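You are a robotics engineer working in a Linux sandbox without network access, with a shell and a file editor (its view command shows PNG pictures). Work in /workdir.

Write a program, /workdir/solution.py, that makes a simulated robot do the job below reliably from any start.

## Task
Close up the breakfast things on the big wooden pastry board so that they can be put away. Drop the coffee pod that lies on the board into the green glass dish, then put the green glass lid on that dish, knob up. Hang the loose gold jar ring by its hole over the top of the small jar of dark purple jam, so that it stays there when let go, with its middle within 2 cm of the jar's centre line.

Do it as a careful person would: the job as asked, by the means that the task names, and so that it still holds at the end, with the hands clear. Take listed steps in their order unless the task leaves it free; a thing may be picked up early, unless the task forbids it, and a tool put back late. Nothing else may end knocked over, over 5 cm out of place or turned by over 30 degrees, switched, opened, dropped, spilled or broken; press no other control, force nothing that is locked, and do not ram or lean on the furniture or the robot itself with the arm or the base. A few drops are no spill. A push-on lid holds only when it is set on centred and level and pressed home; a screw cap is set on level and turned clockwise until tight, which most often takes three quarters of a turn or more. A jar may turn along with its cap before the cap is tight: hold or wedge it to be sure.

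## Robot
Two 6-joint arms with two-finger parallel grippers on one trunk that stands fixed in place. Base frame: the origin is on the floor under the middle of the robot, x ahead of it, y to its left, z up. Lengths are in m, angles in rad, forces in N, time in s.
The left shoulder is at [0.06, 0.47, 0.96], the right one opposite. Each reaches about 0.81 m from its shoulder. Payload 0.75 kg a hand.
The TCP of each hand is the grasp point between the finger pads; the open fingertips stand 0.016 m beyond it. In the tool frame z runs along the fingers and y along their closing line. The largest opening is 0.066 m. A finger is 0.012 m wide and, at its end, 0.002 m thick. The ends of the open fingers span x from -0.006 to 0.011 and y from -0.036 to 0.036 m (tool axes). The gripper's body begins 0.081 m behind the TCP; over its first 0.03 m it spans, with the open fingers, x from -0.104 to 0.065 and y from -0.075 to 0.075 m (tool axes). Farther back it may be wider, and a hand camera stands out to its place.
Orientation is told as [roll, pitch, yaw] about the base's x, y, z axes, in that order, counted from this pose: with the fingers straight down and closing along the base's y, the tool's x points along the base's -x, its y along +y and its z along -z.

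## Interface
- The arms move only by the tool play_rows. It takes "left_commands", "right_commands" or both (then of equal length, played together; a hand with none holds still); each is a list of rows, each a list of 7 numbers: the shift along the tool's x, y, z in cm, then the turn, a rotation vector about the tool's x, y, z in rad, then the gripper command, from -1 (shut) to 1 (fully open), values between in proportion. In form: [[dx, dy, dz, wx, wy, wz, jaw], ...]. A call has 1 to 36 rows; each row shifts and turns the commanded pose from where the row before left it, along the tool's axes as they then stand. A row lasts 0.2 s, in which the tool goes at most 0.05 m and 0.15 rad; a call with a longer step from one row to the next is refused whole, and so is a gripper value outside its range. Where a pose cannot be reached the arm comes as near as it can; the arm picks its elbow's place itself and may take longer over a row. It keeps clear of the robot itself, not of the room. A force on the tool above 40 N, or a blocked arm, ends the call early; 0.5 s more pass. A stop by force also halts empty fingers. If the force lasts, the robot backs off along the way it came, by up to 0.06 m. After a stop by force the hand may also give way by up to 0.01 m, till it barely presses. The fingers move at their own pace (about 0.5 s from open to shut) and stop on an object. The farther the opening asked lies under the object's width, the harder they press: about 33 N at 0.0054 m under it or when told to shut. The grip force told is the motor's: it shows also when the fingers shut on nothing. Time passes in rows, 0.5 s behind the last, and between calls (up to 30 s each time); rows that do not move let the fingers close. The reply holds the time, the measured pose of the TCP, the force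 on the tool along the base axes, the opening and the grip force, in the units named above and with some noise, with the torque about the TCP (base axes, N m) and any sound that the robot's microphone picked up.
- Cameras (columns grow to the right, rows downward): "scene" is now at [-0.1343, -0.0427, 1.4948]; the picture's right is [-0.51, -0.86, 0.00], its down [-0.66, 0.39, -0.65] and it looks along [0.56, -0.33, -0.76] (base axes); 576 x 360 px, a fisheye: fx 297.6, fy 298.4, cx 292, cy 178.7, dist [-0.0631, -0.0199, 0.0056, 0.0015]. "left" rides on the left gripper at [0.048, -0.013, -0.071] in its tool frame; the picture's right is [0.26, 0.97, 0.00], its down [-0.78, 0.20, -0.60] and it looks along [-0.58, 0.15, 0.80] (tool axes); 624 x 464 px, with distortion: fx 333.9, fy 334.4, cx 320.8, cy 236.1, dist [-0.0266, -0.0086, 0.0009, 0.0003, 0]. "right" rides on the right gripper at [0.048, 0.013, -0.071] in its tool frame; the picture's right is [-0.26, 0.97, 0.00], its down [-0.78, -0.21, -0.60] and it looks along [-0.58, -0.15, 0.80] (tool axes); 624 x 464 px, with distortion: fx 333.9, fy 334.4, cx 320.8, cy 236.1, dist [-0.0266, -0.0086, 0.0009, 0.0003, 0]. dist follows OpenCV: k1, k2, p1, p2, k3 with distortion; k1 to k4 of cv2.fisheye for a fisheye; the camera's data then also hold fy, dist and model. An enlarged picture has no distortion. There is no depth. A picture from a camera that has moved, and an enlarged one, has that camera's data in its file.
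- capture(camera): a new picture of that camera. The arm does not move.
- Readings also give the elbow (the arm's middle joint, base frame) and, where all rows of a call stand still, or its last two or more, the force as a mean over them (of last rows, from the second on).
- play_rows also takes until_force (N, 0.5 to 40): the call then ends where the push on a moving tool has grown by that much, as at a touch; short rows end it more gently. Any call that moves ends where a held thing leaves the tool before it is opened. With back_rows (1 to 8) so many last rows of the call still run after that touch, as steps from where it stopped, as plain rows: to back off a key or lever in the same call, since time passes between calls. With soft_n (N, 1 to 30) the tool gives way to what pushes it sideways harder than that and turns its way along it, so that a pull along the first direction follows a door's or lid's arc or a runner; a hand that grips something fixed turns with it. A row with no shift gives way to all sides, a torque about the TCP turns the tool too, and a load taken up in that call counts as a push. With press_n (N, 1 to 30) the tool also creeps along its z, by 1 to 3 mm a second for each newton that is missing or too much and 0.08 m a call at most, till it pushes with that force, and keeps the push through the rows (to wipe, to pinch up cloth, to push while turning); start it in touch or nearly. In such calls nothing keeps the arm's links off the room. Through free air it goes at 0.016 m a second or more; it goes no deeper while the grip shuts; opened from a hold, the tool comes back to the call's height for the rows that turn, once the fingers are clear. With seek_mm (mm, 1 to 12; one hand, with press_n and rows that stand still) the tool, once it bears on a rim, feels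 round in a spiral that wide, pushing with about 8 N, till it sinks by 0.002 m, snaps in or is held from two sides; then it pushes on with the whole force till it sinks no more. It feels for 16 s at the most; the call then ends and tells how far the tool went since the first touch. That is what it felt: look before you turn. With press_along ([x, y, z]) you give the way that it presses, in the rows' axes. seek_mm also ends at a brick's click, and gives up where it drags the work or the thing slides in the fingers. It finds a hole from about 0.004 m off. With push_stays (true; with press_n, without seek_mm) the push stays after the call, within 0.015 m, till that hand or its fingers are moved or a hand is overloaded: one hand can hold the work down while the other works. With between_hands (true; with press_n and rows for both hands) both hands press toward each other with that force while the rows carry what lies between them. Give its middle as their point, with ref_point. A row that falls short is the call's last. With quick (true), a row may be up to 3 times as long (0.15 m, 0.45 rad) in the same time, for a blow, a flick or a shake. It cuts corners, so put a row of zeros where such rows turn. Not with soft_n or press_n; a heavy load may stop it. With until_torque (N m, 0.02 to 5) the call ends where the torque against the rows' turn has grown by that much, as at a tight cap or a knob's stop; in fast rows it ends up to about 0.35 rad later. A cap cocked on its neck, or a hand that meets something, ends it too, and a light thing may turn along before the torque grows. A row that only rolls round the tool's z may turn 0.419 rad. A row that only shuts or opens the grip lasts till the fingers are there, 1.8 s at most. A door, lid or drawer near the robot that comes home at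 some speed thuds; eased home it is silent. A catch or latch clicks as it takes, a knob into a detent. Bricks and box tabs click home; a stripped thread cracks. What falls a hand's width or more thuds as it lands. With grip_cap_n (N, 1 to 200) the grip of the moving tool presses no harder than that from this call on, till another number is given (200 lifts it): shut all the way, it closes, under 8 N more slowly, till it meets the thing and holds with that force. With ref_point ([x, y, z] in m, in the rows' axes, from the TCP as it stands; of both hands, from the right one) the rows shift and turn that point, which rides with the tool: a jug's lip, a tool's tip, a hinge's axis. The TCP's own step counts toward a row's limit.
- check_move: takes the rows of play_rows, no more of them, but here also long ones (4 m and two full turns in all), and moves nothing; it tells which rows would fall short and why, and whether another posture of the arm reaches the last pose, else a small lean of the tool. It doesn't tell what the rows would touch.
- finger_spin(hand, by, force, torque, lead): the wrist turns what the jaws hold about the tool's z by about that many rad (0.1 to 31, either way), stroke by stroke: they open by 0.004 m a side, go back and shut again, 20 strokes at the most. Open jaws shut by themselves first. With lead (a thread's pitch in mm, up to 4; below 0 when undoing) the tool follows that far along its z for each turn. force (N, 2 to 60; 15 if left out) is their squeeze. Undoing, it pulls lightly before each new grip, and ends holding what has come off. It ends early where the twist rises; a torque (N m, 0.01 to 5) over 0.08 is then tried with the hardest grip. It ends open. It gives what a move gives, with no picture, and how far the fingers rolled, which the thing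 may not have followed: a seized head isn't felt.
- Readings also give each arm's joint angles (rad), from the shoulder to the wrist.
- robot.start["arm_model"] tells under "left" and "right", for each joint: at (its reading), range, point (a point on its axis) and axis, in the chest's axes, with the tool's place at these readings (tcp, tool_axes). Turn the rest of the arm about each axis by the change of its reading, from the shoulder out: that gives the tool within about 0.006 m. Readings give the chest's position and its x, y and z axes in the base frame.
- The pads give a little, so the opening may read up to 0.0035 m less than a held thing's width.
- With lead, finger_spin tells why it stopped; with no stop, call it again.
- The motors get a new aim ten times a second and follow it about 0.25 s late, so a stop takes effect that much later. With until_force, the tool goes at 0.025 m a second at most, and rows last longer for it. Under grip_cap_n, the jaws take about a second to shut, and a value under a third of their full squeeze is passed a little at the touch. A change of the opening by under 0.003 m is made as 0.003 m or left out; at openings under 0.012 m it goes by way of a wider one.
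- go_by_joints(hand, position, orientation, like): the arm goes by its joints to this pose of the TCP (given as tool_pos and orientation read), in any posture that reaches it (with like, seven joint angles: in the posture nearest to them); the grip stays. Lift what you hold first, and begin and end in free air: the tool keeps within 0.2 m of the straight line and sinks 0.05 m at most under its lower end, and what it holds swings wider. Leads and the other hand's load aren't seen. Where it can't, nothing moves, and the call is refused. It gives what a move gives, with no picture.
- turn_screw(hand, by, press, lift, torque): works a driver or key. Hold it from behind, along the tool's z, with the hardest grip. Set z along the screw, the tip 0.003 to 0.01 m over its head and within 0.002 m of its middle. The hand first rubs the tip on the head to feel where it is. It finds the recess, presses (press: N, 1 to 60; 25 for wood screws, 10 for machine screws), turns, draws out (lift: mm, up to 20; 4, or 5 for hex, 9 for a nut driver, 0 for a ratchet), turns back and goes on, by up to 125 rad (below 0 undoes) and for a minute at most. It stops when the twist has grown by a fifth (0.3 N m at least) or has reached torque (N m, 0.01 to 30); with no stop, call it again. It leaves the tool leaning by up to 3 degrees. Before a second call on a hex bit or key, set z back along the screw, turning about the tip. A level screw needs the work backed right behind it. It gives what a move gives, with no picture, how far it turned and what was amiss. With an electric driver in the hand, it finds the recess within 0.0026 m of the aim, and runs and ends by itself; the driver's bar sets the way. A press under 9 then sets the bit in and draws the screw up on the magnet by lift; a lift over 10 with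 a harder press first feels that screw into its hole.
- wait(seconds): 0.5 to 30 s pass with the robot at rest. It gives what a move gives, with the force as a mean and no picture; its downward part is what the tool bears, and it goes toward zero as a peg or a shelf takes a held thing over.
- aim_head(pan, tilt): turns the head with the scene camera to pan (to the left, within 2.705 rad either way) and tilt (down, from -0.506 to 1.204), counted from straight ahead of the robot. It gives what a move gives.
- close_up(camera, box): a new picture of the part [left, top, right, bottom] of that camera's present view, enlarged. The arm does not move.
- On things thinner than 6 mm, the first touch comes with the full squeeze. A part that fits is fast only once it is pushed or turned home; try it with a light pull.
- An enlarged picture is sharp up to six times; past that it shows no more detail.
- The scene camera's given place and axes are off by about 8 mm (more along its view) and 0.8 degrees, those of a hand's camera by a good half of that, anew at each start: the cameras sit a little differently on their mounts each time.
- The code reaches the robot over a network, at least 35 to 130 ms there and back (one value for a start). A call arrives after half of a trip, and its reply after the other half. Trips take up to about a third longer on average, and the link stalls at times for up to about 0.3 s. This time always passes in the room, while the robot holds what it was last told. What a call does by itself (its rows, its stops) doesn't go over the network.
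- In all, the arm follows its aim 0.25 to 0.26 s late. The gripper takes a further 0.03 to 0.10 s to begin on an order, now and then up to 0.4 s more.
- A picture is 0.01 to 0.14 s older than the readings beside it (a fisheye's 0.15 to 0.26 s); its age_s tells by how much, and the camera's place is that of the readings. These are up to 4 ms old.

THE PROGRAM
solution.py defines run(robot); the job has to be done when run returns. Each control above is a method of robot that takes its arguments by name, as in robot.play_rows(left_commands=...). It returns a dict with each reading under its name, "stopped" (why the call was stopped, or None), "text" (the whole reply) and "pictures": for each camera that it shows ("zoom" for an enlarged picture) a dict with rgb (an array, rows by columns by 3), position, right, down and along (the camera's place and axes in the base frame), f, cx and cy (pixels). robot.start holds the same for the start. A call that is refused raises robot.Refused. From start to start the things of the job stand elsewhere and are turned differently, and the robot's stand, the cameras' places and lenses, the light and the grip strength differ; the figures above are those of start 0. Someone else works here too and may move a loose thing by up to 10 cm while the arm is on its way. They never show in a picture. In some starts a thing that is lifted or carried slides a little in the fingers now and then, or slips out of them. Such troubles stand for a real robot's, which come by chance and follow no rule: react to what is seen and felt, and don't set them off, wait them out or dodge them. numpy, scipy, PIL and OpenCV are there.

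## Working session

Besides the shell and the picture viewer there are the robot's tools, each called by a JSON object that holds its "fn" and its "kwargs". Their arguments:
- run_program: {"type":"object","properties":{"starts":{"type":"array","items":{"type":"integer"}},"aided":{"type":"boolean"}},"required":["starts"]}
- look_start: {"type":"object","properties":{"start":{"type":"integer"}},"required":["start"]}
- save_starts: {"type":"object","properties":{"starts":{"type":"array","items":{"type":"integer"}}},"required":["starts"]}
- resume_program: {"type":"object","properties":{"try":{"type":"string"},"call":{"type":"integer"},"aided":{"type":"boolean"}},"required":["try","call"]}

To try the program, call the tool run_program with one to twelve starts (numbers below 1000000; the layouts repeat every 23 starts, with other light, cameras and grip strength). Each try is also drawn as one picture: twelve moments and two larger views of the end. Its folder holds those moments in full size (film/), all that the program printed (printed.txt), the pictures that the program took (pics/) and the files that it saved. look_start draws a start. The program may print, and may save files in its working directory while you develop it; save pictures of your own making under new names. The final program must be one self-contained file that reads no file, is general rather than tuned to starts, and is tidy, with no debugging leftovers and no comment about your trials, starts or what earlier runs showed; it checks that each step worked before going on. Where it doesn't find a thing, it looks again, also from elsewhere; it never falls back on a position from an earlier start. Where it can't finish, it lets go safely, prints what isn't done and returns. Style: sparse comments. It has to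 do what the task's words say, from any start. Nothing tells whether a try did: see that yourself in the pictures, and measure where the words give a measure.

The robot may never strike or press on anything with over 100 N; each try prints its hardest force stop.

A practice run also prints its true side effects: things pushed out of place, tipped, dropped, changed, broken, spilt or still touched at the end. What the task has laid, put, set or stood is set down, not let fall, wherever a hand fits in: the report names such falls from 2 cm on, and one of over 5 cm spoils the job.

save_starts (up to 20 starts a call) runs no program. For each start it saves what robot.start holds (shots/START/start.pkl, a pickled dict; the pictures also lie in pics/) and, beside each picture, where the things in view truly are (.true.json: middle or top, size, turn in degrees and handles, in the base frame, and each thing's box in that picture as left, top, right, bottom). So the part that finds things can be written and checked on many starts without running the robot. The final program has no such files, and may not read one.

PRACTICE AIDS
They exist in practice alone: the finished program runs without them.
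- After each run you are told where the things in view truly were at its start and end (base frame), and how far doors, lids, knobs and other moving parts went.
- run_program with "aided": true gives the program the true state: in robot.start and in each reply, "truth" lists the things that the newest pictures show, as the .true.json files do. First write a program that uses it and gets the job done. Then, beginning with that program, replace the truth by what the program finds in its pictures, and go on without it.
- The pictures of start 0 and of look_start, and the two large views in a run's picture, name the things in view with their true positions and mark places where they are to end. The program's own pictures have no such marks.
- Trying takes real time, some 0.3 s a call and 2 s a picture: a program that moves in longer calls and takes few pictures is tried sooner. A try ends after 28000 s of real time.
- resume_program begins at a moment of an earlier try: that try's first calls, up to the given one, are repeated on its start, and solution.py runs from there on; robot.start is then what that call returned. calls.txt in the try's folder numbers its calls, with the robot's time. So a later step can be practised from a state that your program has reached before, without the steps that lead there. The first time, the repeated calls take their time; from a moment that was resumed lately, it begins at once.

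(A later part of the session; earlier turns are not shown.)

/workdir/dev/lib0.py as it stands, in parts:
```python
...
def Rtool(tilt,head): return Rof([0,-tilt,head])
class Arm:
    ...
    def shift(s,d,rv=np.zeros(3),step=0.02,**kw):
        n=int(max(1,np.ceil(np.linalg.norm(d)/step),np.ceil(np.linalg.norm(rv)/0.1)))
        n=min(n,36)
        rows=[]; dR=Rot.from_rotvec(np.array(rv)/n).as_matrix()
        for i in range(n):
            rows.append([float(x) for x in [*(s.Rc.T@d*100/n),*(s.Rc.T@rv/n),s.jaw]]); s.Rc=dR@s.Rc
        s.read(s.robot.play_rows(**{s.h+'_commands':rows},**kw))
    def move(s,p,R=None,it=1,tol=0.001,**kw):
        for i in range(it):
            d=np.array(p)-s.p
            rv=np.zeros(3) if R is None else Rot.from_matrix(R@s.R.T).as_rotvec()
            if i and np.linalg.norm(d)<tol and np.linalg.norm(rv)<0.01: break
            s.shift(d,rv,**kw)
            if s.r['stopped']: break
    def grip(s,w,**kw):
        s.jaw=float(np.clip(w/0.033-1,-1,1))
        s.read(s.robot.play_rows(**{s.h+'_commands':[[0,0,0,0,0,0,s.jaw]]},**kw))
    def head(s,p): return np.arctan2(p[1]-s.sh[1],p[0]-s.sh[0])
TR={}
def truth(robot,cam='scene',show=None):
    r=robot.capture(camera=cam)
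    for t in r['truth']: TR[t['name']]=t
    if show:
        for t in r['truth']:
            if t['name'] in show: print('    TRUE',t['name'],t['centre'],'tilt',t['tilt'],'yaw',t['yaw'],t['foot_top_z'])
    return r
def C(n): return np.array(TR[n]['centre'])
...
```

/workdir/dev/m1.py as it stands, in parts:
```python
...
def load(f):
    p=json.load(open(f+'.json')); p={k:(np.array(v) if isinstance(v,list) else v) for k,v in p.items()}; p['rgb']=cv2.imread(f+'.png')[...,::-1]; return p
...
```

View /workdir/pics/a.png

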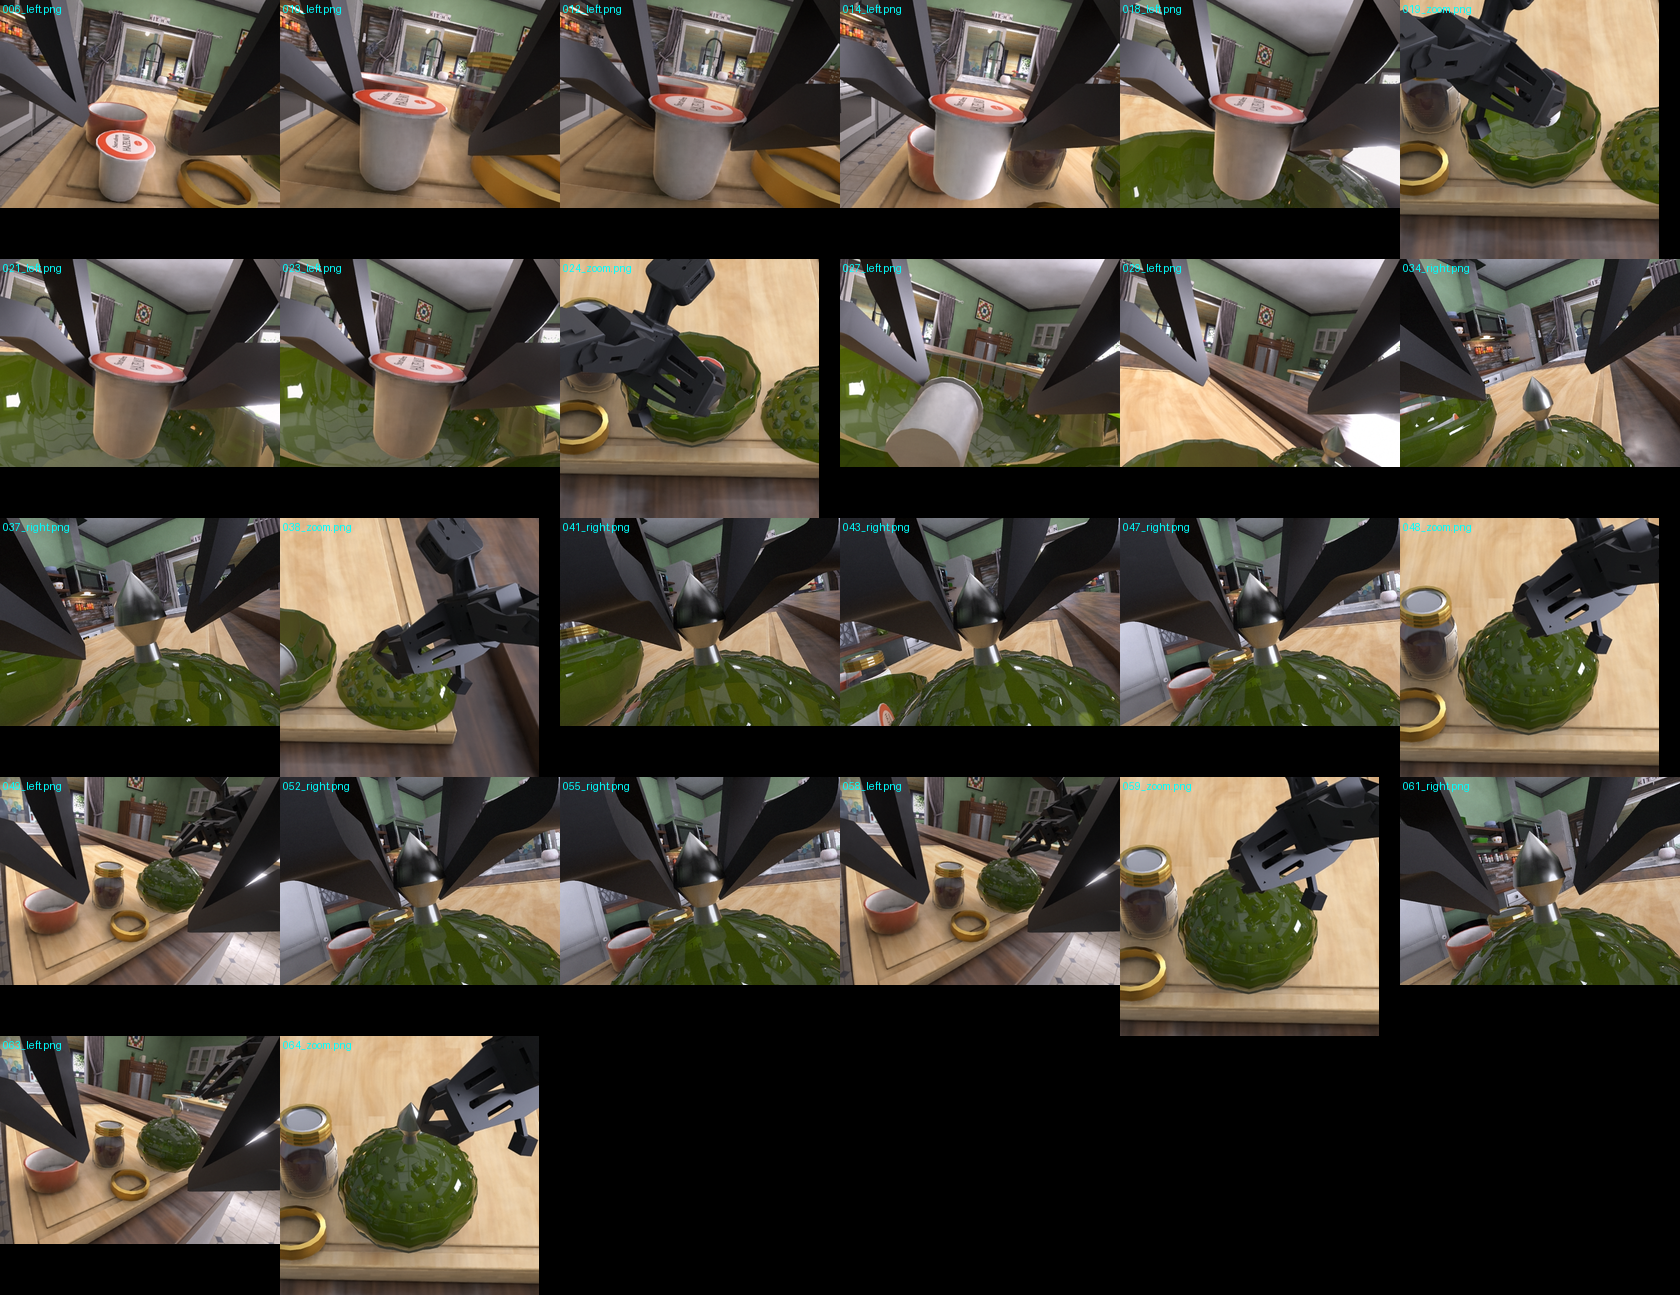

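```bash
cd /workdir; sed -n 44,53p runs/014_start9/calls.txt | tr '\n' ';'; cat > dev/t_lid2.py <<'E'
def run(robot):
    A=Arm(robot,'right'); A.jaw=-1; R=A.R.copy()
    dish=np.array([0.495,-0.035,1.049])
    for off in [(0.004,0),(0,-0.004),(-0.005,0.003),(0.007,0),(0,-0.008),(-0.01,0),(0,0.013)]:
        truth(robot,'right')
        A.move(A.p+[0,0,0.008],R,it=3); truth(robot,'right')
        for k in range(2):
            d=dish+[*off,0.006]-C('candy dish lid')
            A.move(A.p+d,R,it=2); truth(robot,'right')
        for k in range(8):
            z=A.p[2]; A.shift(np.array([0,0,-0.004])); truth(robot,'right')
            if C('candy dish lid')[2]<1.0495: break
        print('off',off); truth(robot,'right',['candy dish lid'])
        A.grip(0.05); truth(robot,'right',['candy dish lid','candy dish'])
        if TR['candy dish lid']['tilt']>5: break
        A.grip(0)
E
cat dev/lib0.py dev/t_lid2.py > solution.py
```

```text
44 38.5 s play_rows;45 39.3 s play_rows;46 39.4 s capture;47 40.1 s play_rows;48 40.9 s play_rows;49 40.9 s capture;50 42.1 s play_rows;51 42.1 s capture;52 42.2 s close_up;53 44.0 s play_rows;
```

{"fn": "resume_program", "kwargs": {"try": "014_start9", "call": 50, "aided": true}}

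```text
start 9: the program ran to its end; ended at 115 s after 140 calls; force stops 0; side effects: candy lid is still touched; picture: runs/015_start9/film.png
truly, at the start (base frame, m): coffee pod middle [0.475, 0.185, 0.956], turned 0.0 degrees; candy dish middle [0.495, -0.035, 0.967], turned 0.0 degrees; candy dish lid middle [0.495, -0.185, 0.983], turned 0.0 degrees; jar ring middle [0.477, 0.09, 0.942], turned 0.0 degrees; preserve jar middle [0.57, 0.08, 0.98], turned 0.0 degrees; ramekin middle [0.565, 0.195, 0.957], turned 0.0 degrees
truly, at the end (base frame, m): candy dish middle [0.495, -0.035, 0.967], turned 0.0 degrees; candy dish lid middle [0.495, -0.02, 1.049], turned 11.0 degrees; jar ring middle [0.477, 0.09, 0.942], turned 0.0 degrees; preserve jar middle [0.57, 0.08, 0.98], turned 0.0 degrees; ramekin middle [0.565, 0.195, 0.957], turned 0.0 degrees; pastry board middle [0.815, 0.002, 0.922], turned -2.0 degrees; island top drawer middle [0.73, 0.021, 0.744], slid to 0.0 (shut 0.0, open 0.41)
truly, parts that move: island top drawer slides from 0 (shut) to 410 (open) mm: 0 at the start, 0 to 0 on the way, 0 at the end
off (0.004, 0)
    TRUE candy dish lid [0.499, -0.035, 1.049] tilt 0 yaw 11.0 [1.0, 1.099]
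    TRUE candy dish [0.495, -0.035, 0.967] tilt 0 yaw 0.0 [0.934, 1.0]
    TRUE candy dish lid [0.499, -0.035, 1.049] tilt 0 yaw 11.0 [1.0, 1.098]
off (0, -0.004)
    TRUE candy dish lid [0.494, -0.038, 1.049] tilt 0 yaw 11.0 [1.0, 1.098]
    TRUE candy dish [0.495, -0.035, 0.967] tilt 0 yaw 0.0 [0.934, 1.0]
    TRUE candy dish lid [0.494, -0.038, 1.049] tilt 0 yaw 11.0 [1.0, 1.098]
off (-0.005, 0.003)
    TRUE candy dish lid [0.491, -0.031, 1.049] tilt 0 yaw 11.0 [1.0, 1.098]
    TRUE candy dish [0.495, -0.035, 0.967] tilt 0 yaw 0.0 [0.934, 1.0]
    TRUE candy dish lid [0.491, -0.031, 1.049] tilt 0 yaw 11.0 [1.0, 1.098]
off (0.007, 0)
    TRUE candy dish lid [0.503, -0.036, 1.049] tilt 0 yaw 11.0 [1.0, 1.099]
    TRUE candy dish [0.495, -0.035, 0.967] tilt 0 yaw 0.0 [0.934, 1.0]
    TRUE candy dish lid [0.504, -0.036, 1.049] tilt 0 yaw 11.0 [1.0, 1.098]
off (0, -0.008)
    TRUE candy dish lid [0.495, -0.042, 1.049] tilt 0 yaw 11.0 [1.0, 1.099]
    TRUE candy dish [0.495, -0.035, 0.967] tilt 0 yaw 0.0 [0.934, 1.0]
    TRUE candy dish lid [0.495, -0.042, 1.049] tilt 0 yaw 11.0 [1.0, 1.098]
off (-0.01, 0)
    TRUE candy dish lid [0.485, -0.034, 1.049] tilt 0 yaw 11.0 [1.0, 1.098]
    TRUE candy dish [0.495, -0.035, 0.967] tilt 0 yaw 0.0 [0.934, 1.0]
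    TRUE candy dish lid [0.485, -0.034, 1.049] tilt 0 yaw 11.0 [1.0, 1.098]
off (0, 0.013)
    TRUE candy dish lid [0.495, -0.02, 1.049] tilt 0 yaw 11.0 [1.0, 1.098]
    TRUE candy dish [0.495, -0.035, 0.967] tilt 0 yaw 0.0 [0.934, 1.0]
    TRUE candy dish lid [0.495, -0.02, 1.049] tilt 0 yaw 11.0 [1.0, 1.098]
```

```bash
cd /workdir; cat > dev/t_data.py <<'E'
def proj(p,X):
    X=np.atleast_2d(X)-p['position']
    c=np.stack([X@p['right'],X@p['down'],X@p['along']],1)
    x,y=c[:,0]/c[:,2],c[:,1]/c[:,2]
    d=p.get('dist')
    if p.get('model')=='fisheye':
        r=np.hypot(x,y);t=np.arctan(r);td=t*(1+d[0]*t**2+d[1]*t**4+d[2]*t**6+d[3]*t**8)
        x,y=x*td/r,y*td/r
    return np.stack([x*p['f']+p['cx'],y*p.get('fy',p['f'])+p['cy']],1)
LOG=[];PICS=[]
class LArm(Arm):
    def go(s,p,R): super().go(p,R); s.pc=np.array(p,float); s.log()
    def shift(s,d,rv=np.zeros(3),**kw):
        super().shift(d,rv,**kw); s.pc=s.pc+d; s.log()
    def log(s): LOG.append(dict(h=s.h,pc=s.pc.copy(),Rc=s.Rc.copy(),p=s.p,R=s.R,q=s.q,F=s.F,T=np.array(s.r[s.h+'_torque']),stop=s.r['stopped']))
def tilt_for(a,p,lo):
    for t in range(lo,66,5):
        R=Rtool(np.radians(t),a.head(p))
        if np.linalg.norm(p-0.2*R[:,2]-a.sh)<0.575: break
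    return np.radians(t)
def run(robot):
    L=LArm(robot,'left'); A=LArm(robot,'right')
    L.go([0.3,0.47,1.16],Rtool(0,0)); A.go([0.3,-0.47,1.16],Rtool(0,0))
    robot.aim_head(pan=0.0,tilt=0.75)
    def keep(tag,r,a=None):
        for t in r['truth']: TR[t['name']]=t
        PICS.append(dict(tag=tag,pic=list(r['pictures'].values())[0],truth={k:dict(v) for k,v in TR.items()},arm=None if a is None else dict(h=a.h,p=a.p,R=a.R,q=a.q,w=a.w)))
        return PICS[-1]['pic']
    def look(tag,a): keep(tag,robot.capture(camera=a.h),a)
    p0=keep('scene',robot.capture(camera='scene'))
    def zoom(tag,X,h=50):
        cx,cy=proj(p0,X)[0]; keep(tag,robot.close_up(camera='scene',box=[int(cx-h),int(cy-h),int(cx+h),int(cy+h)]))
    zoom('mid',C('candy dish')+[0,0.03,0],115)
    zoom('zl',(C('coffee pod')+C('preserve jar'))/2); zoom('zr',(C('candy dish')+C('candy dish lid'))/2+[0,0,0.01],60)
    look('park',L); look('park',A)
    up=np.array([0,0,1.])
    def via(a,p,R):
        z=1.12; a.move([a.p[0],a.p[1],max(z,a.p[2])],step=0.04); a.move([p[0],p[1],z],R,step=0.04); a.move(p,R,it=2,step=0.03)
    g=C('coffee pod')+[0,0,0.014]; R=Rtool(np.radians(35),L.head(g)+0.2)
    via(L,g-0.08*R[:,2],R); look('pod8',L)
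    g=C('coffee pod')+[0,0,0.014]; L.move(g-0.045*R[:,2],R,it=3); look('pod4',L)
    R=Rtool(np.radians(35),-0.2); g=C('jar ring')+0.032*R[:,1]+[0,0,0.018]
    via(L,g-0.08*R[:,2],R); look('ring8',L); L.grip(0.03)
    g=C('jar ring')+0.032*R[:,1]+[0,0,0.018]; L.move(g-0.035*R[:,2],R,it=3); look('ring3',L); L.grip(0.066)
    g=C('preserve jar')+[0,0,0.07]; R=Rtool(tilt_for(L,g,50),L.head(g))
    via(L,g-0.05*R[:,2],R); look('jar',L)
    g=C('candy dish')+[0,0,0.05]; R=Rtool(tilt_for(L,g,40),L.head(g))
    via(L,g-0.09*R[:,2]+0.02*up,R); look('dishL',L)
    via(L,np.array([0.3,0.47,1.16]),Rtool(0,0))
    g=C('candy dish')+[0,0,0.11]; th=tilt_for(A,g,40)
    g=C('candy dish lid')+[0,0,0.027]; R=Rtool(th,A.head(g))
    via(A,g-0.11*R[:,2],R); look('lid11',A)
    g=C('candy dish lid')+[0,0,0.027]; A.move(g-0.045*R[:,2],R,it=3); look('lid4',A)
    g=C('candy dish')+[0,0,0.04]; R=Rtool(th,A.head(g)-0.3)
    via(A,g-0.12*R[:,2],R); look('dishR',A)
    pickle.dump(dict(log=LOG,pics=PICS,model=robot.start['arm_model']),open('data.pkl','wb'))
E
cat dev/lib0.py dev/t_data.py > solution.py
```

```text
(no output)
```

{"fn": "run_program", "kwargs": {"starts": [0,1,2,3,4,6,8,10,12,15,19,21], "aided": true}}

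```text
start 0: the program ran to its end; ended at 53 s after 56 calls; force stops 0; side effects: none; picture: runs/016_start0/film.png
truly, at the start (base frame, m): coffee pod middle [0.485, 0.135, 0.956], turned 0.0 degrees; candy dish middle [0.505, -0.085, 0.967], turned 0.0 degrees; candy dish lid middle [0.505, -0.235, 0.983], turned 0.0 degrees; jar ring middle [0.487, 0.04, 0.942], turned 0.0 degrees; preserve jar middle [0.58, 0.03, 0.98], turned 0.0 degrees
truly, at the end (base frame, m): coffee pod middle [0.485, 0.135, 0.956], turned 0.0 degrees; candy dish middle [0.505, -0.085, 0.967], turned 0.0 degrees; candy dish lid middle [0.56, -0.211, 0.983], turned 1.0 degrees; jar ring middle [0.487, 0.04, 0.942], turned 0.0 degrees; preserve jar middle [0.58, 0.03, 0.98], turned 0.0 degrees; ramekin middle [0.575, 0.145, 0.957], turned 0.0 degrees; pastry board middle [0.825, -0.048, 0.922], turned -1.0 degrees
truly, parts that move: island top drawer slides from 0 (shut) to 410 (open) mm: 0 at the start, 0 to 0 on the way, 0 at the end

start 1: the program ran to its end; ended at 50 s after 57 calls; force stops 0; side effects: none; picture: runs/016_start1/film.png
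truly, at the start (base frame, m): coffee pod middle [0.421, 0.135, 0.956], turned 0.0 degrees; candy dish middle [0.441, -0.085, 0.967], turned 0.0 degrees; candy dish lid middle [0.441, -0.235, 0.983], turned 0.0 degrees; jar ring middle [0.423, 0.04, 0.942], turned 0.0 degrees; preserve jar middle [0.516, 0.03, 0.98], turned 0.0 degrees; ramekin middle [0.511, 0.145, 0.957], turned 0.0 degrees
truly, at the end (base frame, m): coffee pod middle [0.421, 0.135, 0.956], turned 0.0 degrees; candy dish middle [0.441, -0.085, 0.967], turned 0.0 degrees; candy dish lid middle [0.441, -0.235, 0.983], turned 0.0 degrees; jar ring middle [0.423, 0.04, 0.942], turned 0.0 degrees; preserve jar middle [0.516, 0.03, 0.98], turned 0.0 degrees; ramekin middle [0.511, 0.145, 0.957], turned 0.0 degrees; pastry board middle [0.761, -0.048, 0.922], turned -2.0 degrees
truly, parts that move: island top drawer slides from 0 (shut) to 410 (open) mm: 0 at the start, 0 to 0 on the way, 0 at the end

start 2: the program ran to its end; ended at 54 s after 57 calls; force stops 0; side effects: none; picture: runs/016_start2/film.png
truly, at the start (base frame, m): coffee pod middle [0.38, 0.135, 0.956], turned 0.0 degrees; candy dish middle [0.4, -0.085, 0.967], turned 0.0 degrees; candy dish lid middle [0.4, -0.235, 0.983], turned 0.0 degrees; jar ring middle [0.382, 0.04, 0.942], turned 0.0 degrees; preserve jar middle [0.475, 0.03, 0.98], turned 0.0 degrees; ramekin middle [0.47, 0.145, 0.957], turned 0.0 degrees
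truly, at the end (base frame, m): coffee pod middle [0.389, 0.163, 0.956], turned 1.0 degrees; candy dish middle [0.4, -0.085, 0.967], turned 0.0 degrees; candy dish lid middle [0.4, -0.235, 0.983], turned 0.0 degrees; jar ring middle [0.382, 0.04, 0.942], turned 0.0 degrees; preserve jar middle [0.475, 0.03, 0.98], turned 0.0 degrees; ramekin middle [0.47, 0.145, 0.957], turned 0.0 degrees; pastry board middle [0.72, -0.048, 0.922], turned -2.0 degrees

start 3: the program ran to its end; ended at 50 s after 56 calls; force stops 0; side effects: none; picture: runs/016_start3/film.png
truly, at the start (base frame, m): coffee pod middle [0.441, 0.235, 0.956], turned 0.0 degrees; candy dish middle [0.461, 0.015, 0.967], turned 0.0 degrees; candy dish lid middle [0.461, -0.135, 0.983], turned 0.0 degrees; jar ring middle [0.443, 0.14, 0.942], turned 0.0 degrees; preserve jar middle [0.536, 0.13, 0.98], turned 0.0 degrees; ramekin middle [0.531, 0.245, 0.957], turned 0.0 degrees
truly, at the end (base frame, m): coffee pod middle [0.441, 0.235, 0.956], turned 0.0 degrees; candy dish middle [0.461, 0.015, 0.967], turned 0.0 degrees; candy dish lid middle [0.461, -0.135, 0.983], turned 0.0 degrees; jar ring middle [0.443, 0.14, 0.942], turned 0.0 degrees; preserve jar middle [0.536, 0.13, 0.98], turned 0.0 degrees; ramekin middle [0.531, 0.245, 0.957], turned 0.0 degrees; pastry board middle [0.781, 0.052, 0.922], turned -2.0 degrees
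truly, parts that move: island top drawer slides from 0 (shut) to 410 (open) mm: 0 at the start, 0 to 0 on the way, 0 at the end

start 4: the program ran to its end; ended at 49 s after 57 calls; force stops 0; side effects: none; picture: runs/016_start4/film.png
truly, at the start (base frame, m): coffee pod middle [0.459, 0.135, 0.956], turned 0.0 degrees; candy dish middle [0.479, -0.085, 0.967], turned 0.0 degrees; candy dish lid middle [0.479, -0.235, 0.983], turned 0.0 degrees; jar ring middle [0.461, 0.04, 0.942], turned 0.0 degrees; preserve jar middle [0.554, 0.03, 0.98], turned 0.0 degrees; ramekin middle [0.549, 0.145, 0.957], turned 0.0 degrees
truly, at the end (base frame, m): coffee pod middle [0.469, 0.166, 0.956], turned -3.0 degrees; candy dish middle [0.479, -0.085, 0.967], turned 0.0 degrees; candy dish lid middle [0.479, -0.235, 0.983], turned 0.0 degrees; jar ring middle [0.461, 0.04, 0.942], turned 0.0 degrees; preserve jar middle [0.554, 0.03, 0.98], turned 0.0 degrees; ramekin middle [0.549, 0.145, 0.957], turned 0.0 degrees; pastry board middle [0.799, -0.048, 0.922], turned -2.0 degrees
truly, parts that move: island top drawer slides from 0 (shut) to 410 (open) mm: 0 at the start, 0 to 0 on the way, 0 at the end

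start 6: the program ran to its end; ended at 47 s after 57 calls; force stops 0; side effects: none; picture: runs/016_start6/film.png
truly, at the start (base frame, m): coffee pod middle [0.389, 0.235, 0.956], turned 0.0 degrees; candy dish middle [0.409, 0.015, 0.967], turned 0.0 degrees; candy dish lid middle [0.409, -0.135, 0.983], turned 0.0 degrees; jar ring middle [0.391, 0.14, 0.942], turned 0.0 degrees; preserve jar middle [0.484, 0.13, 0.98], turned 0.0 degrees; ramekin middle [0.479, 0.245, 0.957], turned 0.0 degrees
truly, at the end (base frame, m): coffee pod middle [0.393, 0.248, 0.956], turned -1.0 degrees; candy dish middle [0.409, 0.015, 0.967], turned 0.0 degrees; candy dish lid middle [0.409, -0.135, 0.983], turned 0.0 degrees; jar ring middle [0.391, 0.14, 0.942], turned 0.0 degrees; preserve jar middle [0.484, 0.13, 0.98], turned 0.0 degrees; ramekin middle [0.479, 0.245, 0.957], turned 0.0 degrees; pastry board middle [0.729, 0.052, 0.922], turned -2.0 degrees
truly, parts that move: island top drawer slides from 0 (shut) to 410 (open) mm: 0 at the start, 0 to 0 on the way, 0 at the end

start 8: the program ran to its end; ended at 50 s after 57 calls; force stops 0; side effects: none; picture: runs/016_start8/film.png
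truly, at the start (base frame, m): coffee pod middle [0.457, 0.235, 0.956], turned 0.0 degrees; candy dish middle [0.477, 0.015, 0.967], turned 0.0 degrees; candy dish lid middle [0.477, -0.135, 0.983], turned 0.0 degrees; jar ring middle [0.459, 0.14, 0.942], turned 0.0 degrees; preserve jar middle [0.552, 0.13, 0.98], turned 0.0 degrees; ramekin middle [0.547, 0.245, 0.957], turned 0.0 degrees
truly, at the end (base frame, m): coffee pod middle [0.464, 0.256, 0.956], turned 0.0 degrees; candy dish middle [0.477, 0.015, 0.967], turned 0.0 degrees; candy dish lid middle [0.554, -0.112, 0.983], turned 0.0 degrees; jar ring middle [0.459, 0.14, 0.942], turned 0.0 degrees; preserve jar middle [0.552, 0.13, 0.98], turned 0.0 degrees; ramekin middle [0.547, 0.245, 0.957], turned 0.0 degrees; pastry board middle [0.797, 0.052, 0.922], turned -1.0 degrees
truly, parts that move: island top drawer slides from 0 (shut) to 410 (open) mm: 0 at the start, 0 to 0 on the way, 0 at the end

start 10: the program ran to its end; ended at 49 s after 57 calls; force stops 0; side effects: none; picture: runs/016_start10/film.png
truly, at the start (base frame, m): coffee pod middle [0.4, 0.135, 0.956], turned 0.0 degrees; candy dish middle [0.42, -0.085, 0.967], turned 0.0 degrees; candy dish lid middle [0.42, -0.235, 0.983], turned 0.0 degrees; jar ring middle [0.402, 0.04, 0.942], turned 0.0 degrees; preserve jar middle [0.495, 0.03, 0.98], turned 0.0 degrees; ramekin middle [0.49, 0.145, 0.957], turned 0.0 degrees
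truly, at the end (base frame, m): coffee pod middle [0.409, 0.162, 0.956], turned 2.0 degrees; candy dish middle [0.42, -0.085, 0.967], turned 0.0 degrees; candy dish lid middle [0.42, -0.235, 0.983], turned 0.0 degrees; jar ring middle [0.402, 0.04, 0.942], turned 0.0 degrees; preserve jar middle [0.495, 0.03, 0.98], turned 0.0 degrees; ramekin middle [0.49, 0.145, 0.957], turned 0.0 degrees; pastry board middle [0.74, -0.048, 0.922], turned -2.0 degrees
truly, parts that move: island top drawer slides from 0 (shut) to 410 (open) mm: 0 at the start, 0 to 0 on the way, 0 at the end

start 12: the program ran to its end; ended at 47 s after 56 calls; force stops 0; side effects: none; picture: runs/016_start12/film.png
truly, at the start (base frame, m): coffee pod middle [0.555, 0.226, 0.956], turned 0.0 degrees; candy dish middle [0.575, 0.006, 0.967], turned 0.0 degrees; candy dish lid middle [0.575, -0.144, 0.983], turned 0.0 degrees; jar ring middle [0.557, 0.131, 0.942], turned 0.0 degrees; preserve jar middle [0.65, 0.121, 0.98], turned 0.0 degrees
truly, at the end (base frame, m): coffee pod middle [0.558, 0.237, 0.956], turned -1.0 degrees; candy dish middle [0.575, 0.006, 0.967], turned 0.0 degrees; candy dish lid middle [0.575, -0.144, 0.983], turned 0.0 degrees; jar ring middle [0.557, 0.131, 0.942], turned 0.0 degrees; preserve jar middle [0.65, 0.121, 0.98], turned 0.0 degrees; ramekin middle [0.645, 0.236, 0.957], turned 0.0 degrees; pastry board middle [0.895, 0.043, 0.922], turned -2.0 degrees
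truly, parts that move: island top drawer slides from 0 (shut) to 410 (open) mm: 0 at the start, 0 to 0 on the way, 0 at the end

start 15: the program ran to its end; ended at 47 s after 56 calls; force stops 0; side effects: none; picture: runs/016_start15/film.png
truly, at the start (base frame, m): coffee pod middle [0.503, 0.135, 0.956], turned 0.0 degrees; candy dish middle [0.523, -0.085, 0.967], turned 0.0 degrees; candy dish lid middle [0.523, -0.235, 0.983], turned 0.0 degrees; jar ring middle [0.505, 0.04, 0.942], turned 0.0 degrees; preserve jar middle [0.598, 0.03, 0.98], turned 0.0 degrees
truly, at the end (base frame, m): coffee pod middle [0.503, 0.135, 0.956], turned 0.0 degrees; candy dish middle [0.523, -0.085, 0.967], turned 0.0 degrees; candy dish lid middle [0.523, -0.235, 0.983], turned 0.0 degrees; jar ring middle [0.505, 0.04, 0.942], turned 0.0 degrees; preserve jar middle [0.598, 0.03, 0.98], turned 0.0 degrees; ramekin middle [0.593, 0.145, 0.957], turned 0.0 degrees; pastry board middle [0.843, -0.048, 0.922], turned -2.0 degrees
truly, parts that move: island top drawer slides from 0 (shut) to 410 (open) mm: 0 at the start, 0 to 0 on the way, 0 at the end

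start 19: the program ran to its end; ended at 50 s after 57 calls; force stops 0; side effects: none; picture: runs/016_start19/film.png
truly, at the start (base frame, m): coffee pod middle [0.555, 0.159, 0.956], turned 0.0 degrees; candy dish middle [0.575, -0.061, 0.967], turned 0.0 degrees; candy dish lid middle [0.575, -0.211, 0.983], turned 0.0 degrees; jar ring middle [0.557, 0.064, 0.942], turned 0.0 degrees; preserve jar middle [0.65, 0.054, 0.98], turned 0.0 degrees
truly, at the end (base frame, m): coffee pod middle [0.555, 0.159, 0.956], turned 0.0 degrees; candy dish middle [0.575, -0.061, 0.967], turned 0.0 degrees; candy dish lid middle [0.575, -0.211, 0.983], turned 0.0 degrees; jar ring middle [0.557, 0.064, 0.942], turned 0.0 degrees; preserve jar middle [0.65, 0.054, 0.98], turned 0.0 degrees; ramekin middle [0.645, 0.169, 0.957], turned 0.0 degrees; pastry board middle [0.895, -0.024, 0.922], turned -1.0 degrees
truly, parts that move: island top drawer slides from 0 (shut) to 410 (open) mm: 0 at the start, 0 to 0 on the way, 0 at the end

start 21: the program ran to its end; ended at 46 s after 56 calls; force stops 0; side effects: none; picture: runs/016_start21/film.png
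truly, at the start (base frame, m): coffee pod middle [0.505, 0.185, 0.956], turned 0.0 degrees; candy dish middle [0.525, -0.035, 0.967], turned 0.0 degrees; candy dish lid middle [0.525, -0.185, 0.983], turned 0.0 degrees; jar ring middle [0.507, 0.09, 0.942], turned 0.0 degrees; preserve jar middle [0.6, 0.08, 0.98], turned 0.0 degrees
truly, at the end (base frame, m): coffee pod middle [0.519, 0.212, 0.956], turned 14.0 degrees; candy dish middle [0.525, -0.035, 0.967], turned 0.0 degrees; candy dish lid middle [0.525, -0.185, 0.983], turned 0.0 degrees; jar ring middle [0.507, 0.09, 0.942], turned 0.0 degrees; preserve jar middle [0.6, 0.08, 0.98], turned 0.0 degrees; ramekin middle [0.595, 0.195, 0.957], turned 0.0 degrees; pastry board middle [0.845, 0.002, 0.922], turned -2.0 degrees
truly, parts that move: island top drawer slides from 0 (shut) to 410 (open) mm: 0 at the start, 0 to 0 on the way, 0 at the end
```

```bash
cd /workdir; cat > dev/a1.py <<'E'
import pickle,glob,numpy as np
from scipy.spatial.transform import Rotation as Rot
np.set_printoptions(precision=3,suppress=True,linewidth=200)
def fk(m,q):
    R=np.eye(3);t=np.zeros(3);ax=[];pt=[]
    for j in [0,1,3,4,5,6]:
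        a=np.array(m['axis'][j]);p=np.array(m['point'][j]);ax.append(R@a);pt.append(R@p+t)
        Rj=Rot.from_rotvec(a*(q[j]-m['at'][j])).as_matrix(); t=t+R@(p-Rj@p); R=R@Rj
    P=R@np.array(m['tcp'])+t
    return P,R@np.array(m['tool_axes']).T,np.array([np.r_[np.cross(a,P-p),a] for a,p in zip(ax,pt)]).T
import matplotlib
E
python3 -c "import matplotlib" 2>&1; sed -i '/import matplotlib/d' dev/a1.py; cat >> dev/a1.py <<'E'
if __name__=='__main__':
  for f in sorted(glob.glob('runs/016_*/data.pkl')):
    d=pickle.load(open(f,'rb'))
    prev=None;ch=[]
    for p in d['pics']:
        if prev:
            for n,t in p['truth'].items():
                if n in prev and np.abs(np.subtract(t['centre'],prev[n]['centre'])).max()>0.002: ch.append((p['tag'],n))
        prev=p['truth']
    print(f,ch)
    for h in ['left','right']:
        m=d['model'][h]; LE=[];TA=[];DQ=[];pq=None;err=[]
        for e in d['log']:
            if e['h']!=h: continue
            P,R,J=fk(m,e['q']); err.append(np.linalg.norm(P+[0,0,0.96]-e['p']))
            tw=np.r_[e['pc']-e['p'],Rot.from_matrix(e['Rc']@e['R'].T).as_rotvec()]
            q=e['q'][[0,1,3,4,5,6]]
            if pq is not None: LE.append(np.linalg.solve(J,tw)); TA.append(J.T@np.r_[e['F'],e['T']]); DQ.append(q-pq)
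            pq=q
        LE,TA,DQ=map(np.array,(LE,TA,DQ))
        band=[(np.median(LE[DQ[:,j]>0.02,j])-np.median(LE[DQ[:,j]<-0.02,j]))/2*1000 for j in range(6)]
        mid=[(np.median(LE[DQ[:,j]>0.02,j])+np.median(LE[DQ[:,j]<-0.02,j]))/2*1000 for j in range(6)]
        fr=[(np.median(TA[DQ[:,j]>0.02,j])-np.median(TA[DQ[:,j]<-0.02,j]))/2 for j in range(6)]
        if h=='left': print('  band',np.round(band,1),'mid',np.round(mid,1),'fr',np.round(fr,2),'fk',round(max(err),4))
        if 'start19' in f and h=='left': K=(LE,TA,DQ)
  for a,b,c in list(zip(*K))[:20]: print(np.round(c*1000).astype(int),np.round(a*1000,0).astype(int),np.round(b,2))
E
python3 dev/a1.py
```

```text
Traceback (most recent call last):
  File "<string>", line 1, in <module>
    import matplotlib
ModuleNotFoundError: No module named 'matplotlib'
runs/016_start0/data.pkl [('lid11', 'candy dish lid')]
  band [ 2.6 24.7 11.9  5.9  9.3  4.2] mid [ -1.1 -26.1  -7.8  -1.9  -1.3  -0.6] fr [-0.34  0.42 -3.91  0.11  1.06  0.  ] fk 0.0009
runs/016_start1/data.pkl []
  band [ 2.7  9.9 11.3  5.7  6.9  3.7] mid [ -0.5 -10.7 -14.7  -1.2   1.4  -0.4] fr [-0.23  0.01 -4.23  0.07  1.65  0.03] fk 0.001
runs/016_start10/data.pkl [('jar', 'coffee pod')]
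  band [2.9 7.  7.5 1.8 8.2 1.8] mid [ -1.1  -7.4 -15.2  -3.1   3.1  -0.6] fr [-0.42  0.23 -3.08  0.02  1.22  0.  ] fk 0.0011
runs/016_start12/data.pkl [('jar', 'coffee pod')]
  band [ 3.9 20.8  9.5  5.9 11.   5.8] mid [  0.8 -21.8  -8.4   2.7  -1.5  -2.4] fr [-0.49  0.51 -4.19  0.03  1.04  0.01] fk 0.0012
runs/016_start15/data.pkl []
  band [ 4.2 20.9 14.9  4.7  5.4  3.7] mid [  1.7 -23.4  -4.9  -2.9  -1.6   0.3] fr [-0.3   0.33 -5.18 -0.04  2.54  0.01] fk 0.0012
runs/016_start19/data.pkl []
  band [ 3.5 22.1 10.6  1.2  9.8  5.6] mid [ -0.5 -25.3  -7.9  -2.4  -2.4  -0.8] fr [-0.59  0.62 -4.23  0.08  1.65  0.02] fk 0.0012
runs/016_start2/data.pkl [('jar', 'coffee pod')]
  band [ 3.5  7.4 11.9  3.7  7.7  6.2] mid [ -0.9  -8.6 -10.8  -1.4   0.5  -2.1] fr [-0.44  0.01 -4.03 -0.01  1.34  0.04] fk 0.0008
runs/016_start21/data.pkl [('jar', 'coffee pod')]
  band [ 5.1 17.  11.3  4.9  5.2  1.7] mid [ -0.3 -16.4  -5.9  -0.5   0.3   2.3] fr [-0.68  0.72 -4.67  0.17  1.12  0.03] fk 0.001
runs/016_start3/data.pkl []
  band [ 5.6 13.6 10.5  5.5  9.9  4.5] mid [  1.9 -15.1  -7.2   0.6  -1.1  -2.9] fr [-0.14 -2.8  -3.97  0.16  1.15  0.05] fk 0.001
runs/016_start4/data.pkl [('jar', 'coffee pod')]
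  band [3.3 8.3 8.3 3.3 6.7 5.2] mid [ 1.  -9.6 -9.3 -4.9 -2.8 -1. ] fr [-0.37  0.26 -3.69 -0.06  0.96  0.04] fk 0.0011
runs/016_start6/data.pkl [('jar', 'coffee pod')]
  band [4.9 8.7 8.8 4.3 5.7 4.7] mid [ 0.9 -9.  -6.9 -1.  -3.4 -2.4] fr [-0.25 -1.79 -2.81  0.26  0.88  0.02] fk 0.0009
runs/016_start8/data.pkl [('jar', 'coffee pod'), ('lid11', 'candy dish lid')]
  band [ 3.1 10.4 11.1  2.6  7.3  4.3] mid [  0.4 -10.3 -11.2  -0.7   1.5   0.4] fr [-0.05 -0.85 -4.04  0.2   1.23  0.04] fk 0.0008
[-1 -1  3  0  0 -2] [ -2 -20   0   0  -2  -2] [ 0.46 -0.1  -4.05  0.4  -1.82  0.05]
[ 635  542 -370 -175 -777  302] [  4   3 -23  -7  -8   5] [-1.09  1.47  5.53  0.12  4.18  0.05]
[   2   25  220  -34 -265   58] [ 0 -3  2 -4 -7  8] [ 0.36 -3.1  -2.89 -0.02 -0.78  0.05]
[-2  0 21  0 -3  1] [-2 -5  0 -2  0  8] [ 0.48 -2.3  -1.87 -0.11 -0.72 -0.06]
[-12  80 -16   1 -42   0] [ -3  -5 -10  -3 -12   6] [ 0.28  1.51  5.26  0.37  3.42 -0.03]
[ -2   2 -10   2 -12   0] [ -3  -6 -11  -7 -13   8] [ 0.17  1.74  5.57  0.32  3.56 -0.03]
[-2  0  0  2 -2  0] [ -1  -7 -13 -11  -9  10] [-0.39  1.13  4.43  0.15  2.99 -0.  ]
[  -1    0 -384   43  365  -82] [ -1   4 -29  -3   7   1] [-0.2   2.78  6.    0.24  3.93 -0.02]
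[ 158  213 -349 -162  221  269] [  3  -4 -15 -11  -1   6] [-1.9   3.99  6.87  0.32  5.61  0.  ]
[   6  -44  454  -61 -351  157] [  0 -49   5  -3 -13  -3] [ 0.88 -0.45 -5.71 -0.39 -4.34  0.04]
[ -2 -36   5   7 -15 -14] [ -3 -45  -3  -1  -2  -3] [ 1.84 -0.8  -5.55 -0.33 -4.1  -0.05]
[-30  50 -11   5 -65  -7] [ -4   0 -26  -1   2  -1] [-0.97  2.09  6.05  0.37  4.4  -0.05]
[  2  52 -38   0   7   0] [ -5  -4 -21  -2   6   0] [-1.35  2.81  6.62  0.43  4.24 -0.03]
[ 0  4 -2 -5  0  5] [ -5 -10 -15   1  10  -3] [-0.14 -0.64  0.29  0.11  0.27  0.03]
[  -2  209 -843   68  599 -216] [  -4  101 -232    0  108  -37] [-0.34 -0.21  0.83 -0.18  1.76  0.06]
[ -139  -242   768   321 -1081  -482] [ -6 -44   2  12 -11 -10] [ 1.34 -0.25 -4.75  0.11 -2.98 -0.06]
[  -2  -28  168   -5 -172    4] [ -4 -50   3  15 -13 -17] [ 0.36  1.24 -3.96  0.03 -2.16 -0.  ]
[ 0  0  3 -9 -6  8] [ -1 -49  -5  16  -6 -19] [-0.51  3.91  0.93  0.03  0.15  0.07]
[   0    0 -176    0  168    0] [ -1 -48  -3  14  -2 -19] [-0.45  4.36  3.88 -0.12  1.54 -0.05]
[188 -82 126  14 -37 -20] [  3 -52  11   3 -14  -4] [-0.39  0.88 -4.31 -0.09 -2.68 -0.02]
numpy/_core/fromnumeric.py:3860: RuntimeWarning: Mean of empty slice.
  return _methods._mean(a, axis=axis, dtype=dtype,
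numpy/_core/_methods.py:144: RuntimeWarning: invalid value encountered in scalar divide
  ret = ret.dtype.type(ret / rcount)
```

```bash
cd /workdir; cat > dev/a2.py <<'E'
import sys; sys.path.insert(0,'dev')
from a1 import *
rows=[]
for k,f in enumerate(sorted(glob.glob('runs/016_*/data.pkl'))):
    d=pickle.load(open(f,'rb'))
    for h in ['left','right']:
        m=d['model'][h];pq=None
        for e in d['log']:
            if e['h']!=h: continue
            P,R,J=fk(m,e['q'])
            tw=np.r_[e['pc']-e['p'],Rot.from_matrix(e['Rc']@e['R'].T).as_rotvec()]
            q=e['q'][[0,1,3,4,5,6]]; w=e['p']-0.2*e['R'][:,2]-[0.06,0.47 if h=='left' else -0.47,0.96]
            if pq is not None and np.linalg.norm(tw[:3])<0.045: rows.append(np.r_[k,h=='left',np.hypot(*w[:2]),np.linalg.norm(w),np.linalg.norm(e['F']),q-pq,np.linalg.solve(J,tw)*1000])
            pq=q
r=np.array(rows)
for j in range(6):
    for s in [1,-1]:
        a=r[r[:,5+j]*s>0.015]
        A=np.c_[np.ones(len(a)),a[:,2]-0.45]; c=np.linalg.lstsq(A,a[:,11+j],rcond=None)[0]
        print(j,s,len(a),c,'res',np.std(a[:,11+j]-A@c).round(1),'pct',np.percentile(a[:,11+j],[10,50,90]))
for lo in np.arange(0.40,0.6,0.02):
    a=r[(r[:,3]>=lo)&(r[:,3]<lo+0.02)]
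    if len(a): print(round(lo,2),len(a),np.percentile(a[:,4],[50,90,100]))
E
python3 dev/a2.py; cat > dev/m2.py <<'E'
import pickle,glob,numpy as np,cv2,sys
tags=sys.argv[1].split(','); sc=float(sys.argv[2]); idx=[int(x) for x in sys.argv[3].split(',')]
F=sorted(glob.glob('runs/016_*/data.pkl')); rows=[]
for i in idx:
    d=pickle.load(open(F[i],'rb')); row=[]
    for t in tags:
        p=[p for p in d['pics'] if p['tag']==t][0]; im=p['pic']['rgb']
        if p['arm']: im=im[::-1,::-1]
        row.append(cv2.resize(im,(int(624*sc),int(464*sc)),interpolation=cv2.INTER_AREA))
    rows.append(np.hstack(row))
cv2.imwrite('pics/a.png',np.vstack(rows)[...,::-1])
E
python3 dev/m2.py mid,pod8,ring8,ring3,jar,lid11,lid4 0.42 0,2,3,5,8,9
```

```text
0 1 61 [ 4.087 -4.421] res 2.6 pct [1.581 4.056 7.659]
0 -1 49 [-3.184 -0.574] res 3.0 pct [-6.038 -3.356  0.4  ]
1 1 135 [ 0.145 -3.253] res 9.2 pct [-4.29  -0.389  4.011]
1 -1 45 [ -40.159 -122.527] res 9.8 pct [-49.478 -26.924  -9.74 ]
2 1 157 [ 2.959 26.666] res 6.3 pct [-7.023  1.091  9.532]
2 -1 135 [-22.637 -35.225] res 19.0 pct [-26.993 -18.427 -11.811]
3 1 47 [ 2.917 13.382] res 5.4 pct [-3.498  1.941 11.058]
3 -1 93 [ -6.864 -16.108] res 5.5 pct [-11.786  -6.431   0.98 ]
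4 1 115 [ 7.721 11.16 ] res 10.5 pct [-1.046  7.439 11.94 ]
4 -1 173 [-8.034 -0.213] res 5.4 pct [-14.339  -8.068  -0.157]
5 1 87 [ 5.187 15.154] res 5.5 pct [-2.526  3.933  9.827]
5 -1 56 [ -5.333 -24.49 ] res 6.6 pct [-10.074  -3.311   4.025]
0.4 29 [ 6.836 11.38  15.606]
0.42 47 [ 7.933 13.807 16.086]
0.44 36 [ 8.381 15.207 16.379]
0.46 85 [13.193 16.462 18.712]
0.48 51 [11.091 19.135 21.29 ]
0.5 42 [10.814 21.888 24.863]
0.52 45 [18.553 24.729 26.663]
0.54 41 [20.469 27.288 29.225]
0.56 13 [23.032 27.47  28.359]
0.58 2 [31.012 32.125 32.403]
```

View /workdir/pics/a.png

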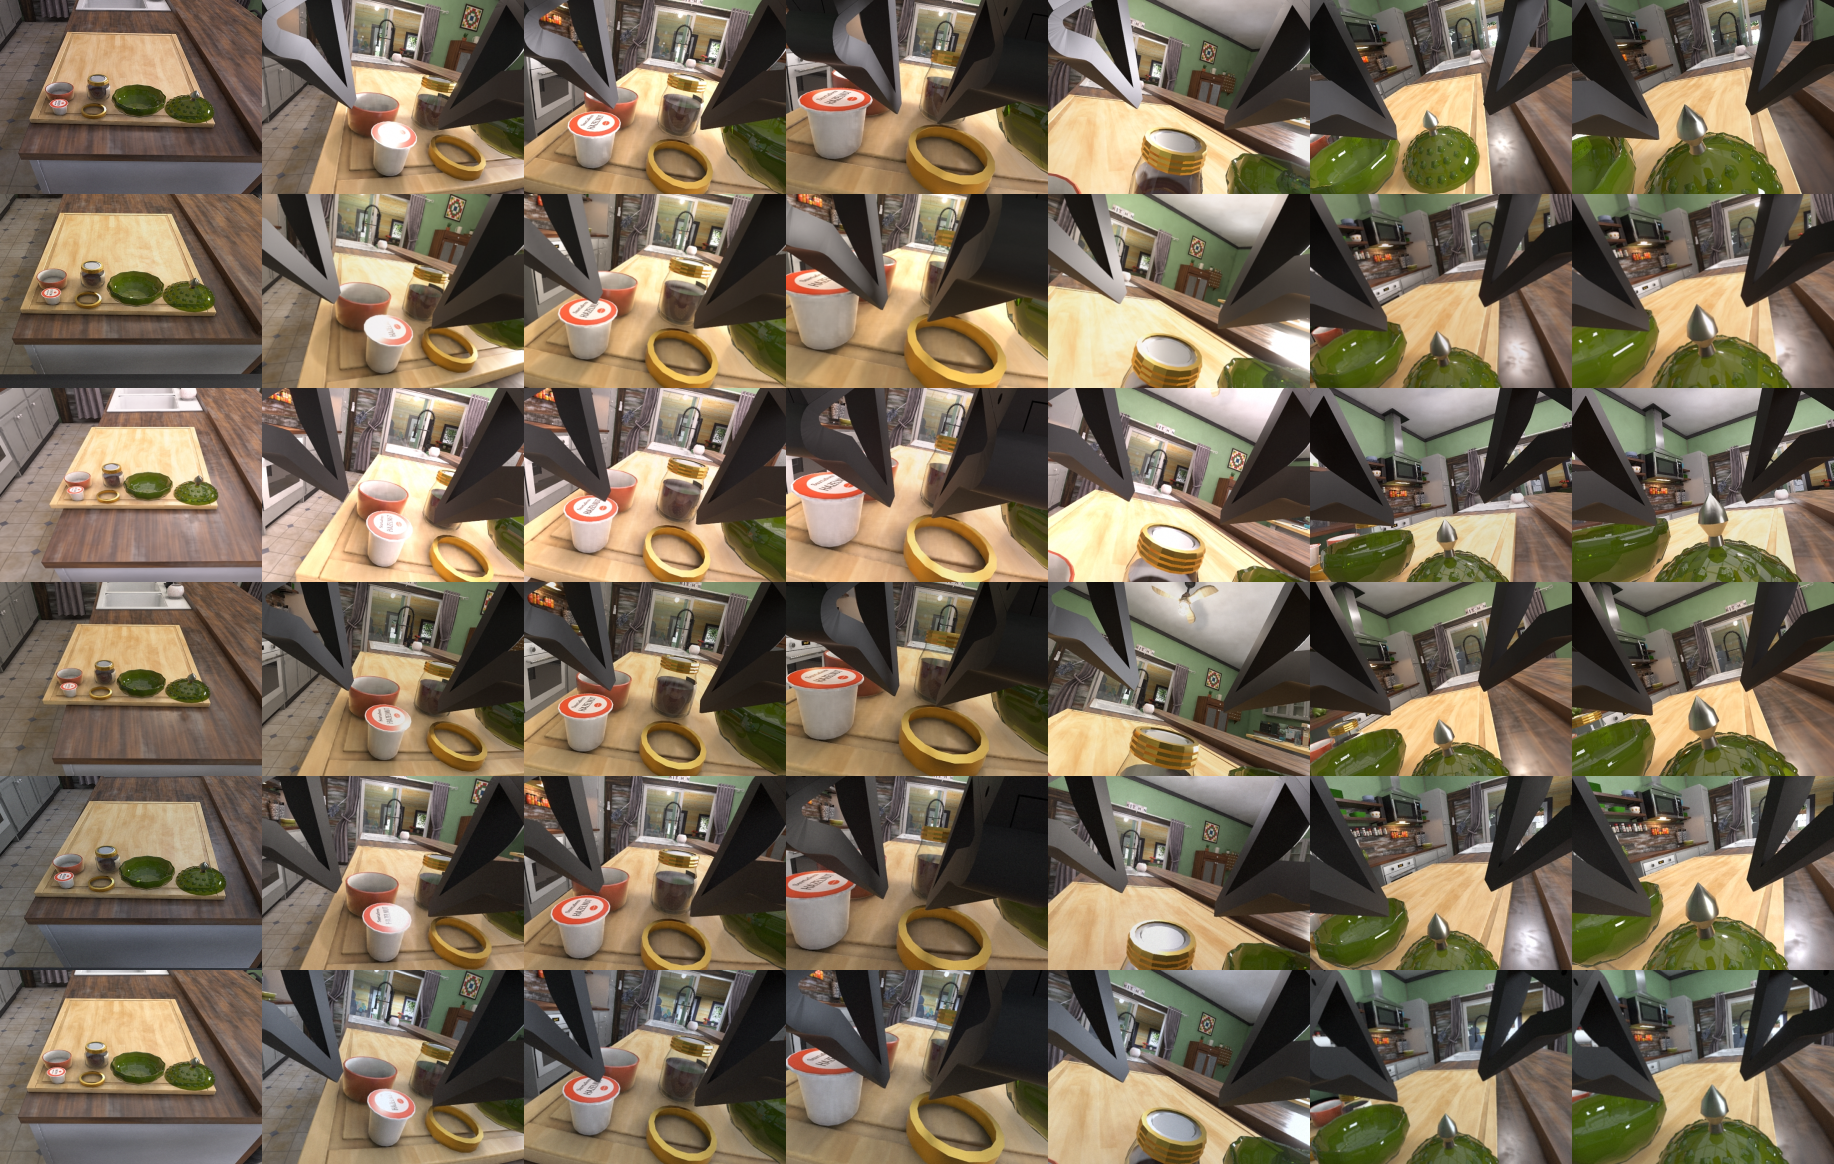

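```bash
cd /workdir; cat > dev/m3.py <<'E'
import pickle,glob,numpy as np,cv2,sys
F=sorted(glob.glob('runs/016_*/data.pkl')); rows=[]
for i,t in [(3,'zl'),(3,'ring8'),(0,'jar'),(8,'zr'),(9,'lid4')]:
    d=pickle.load(open(F[i],'rb'))
    p=[p for p in d['pics'] if p['tag']==t][0]; im=p['pic']['rgb']
    if p['arm']: im=im[::-1,::-1]
    l=np.log(cv2.GaussianBlur(im.astype('f4'),(0,0),1)+10)
    g=l[...,1]-l[...,0]; b=l[...,2]-l[...,1]
    ch=[im]+[np.repeat(np.clip(x,0,255).astype('u1')[...,None],3,2) for x in (150+g*200,220+b*170)]
    rows.append(np.vstack([cv2.resize(c,(360,300),interpolation=cv2.INTER_AREA) for c in ch]))
cv2.imwrite('pics/a.png',np.hstack(rows)[...,::-1])
E
python3 dev/m3.py
```

```text
(no output)
```

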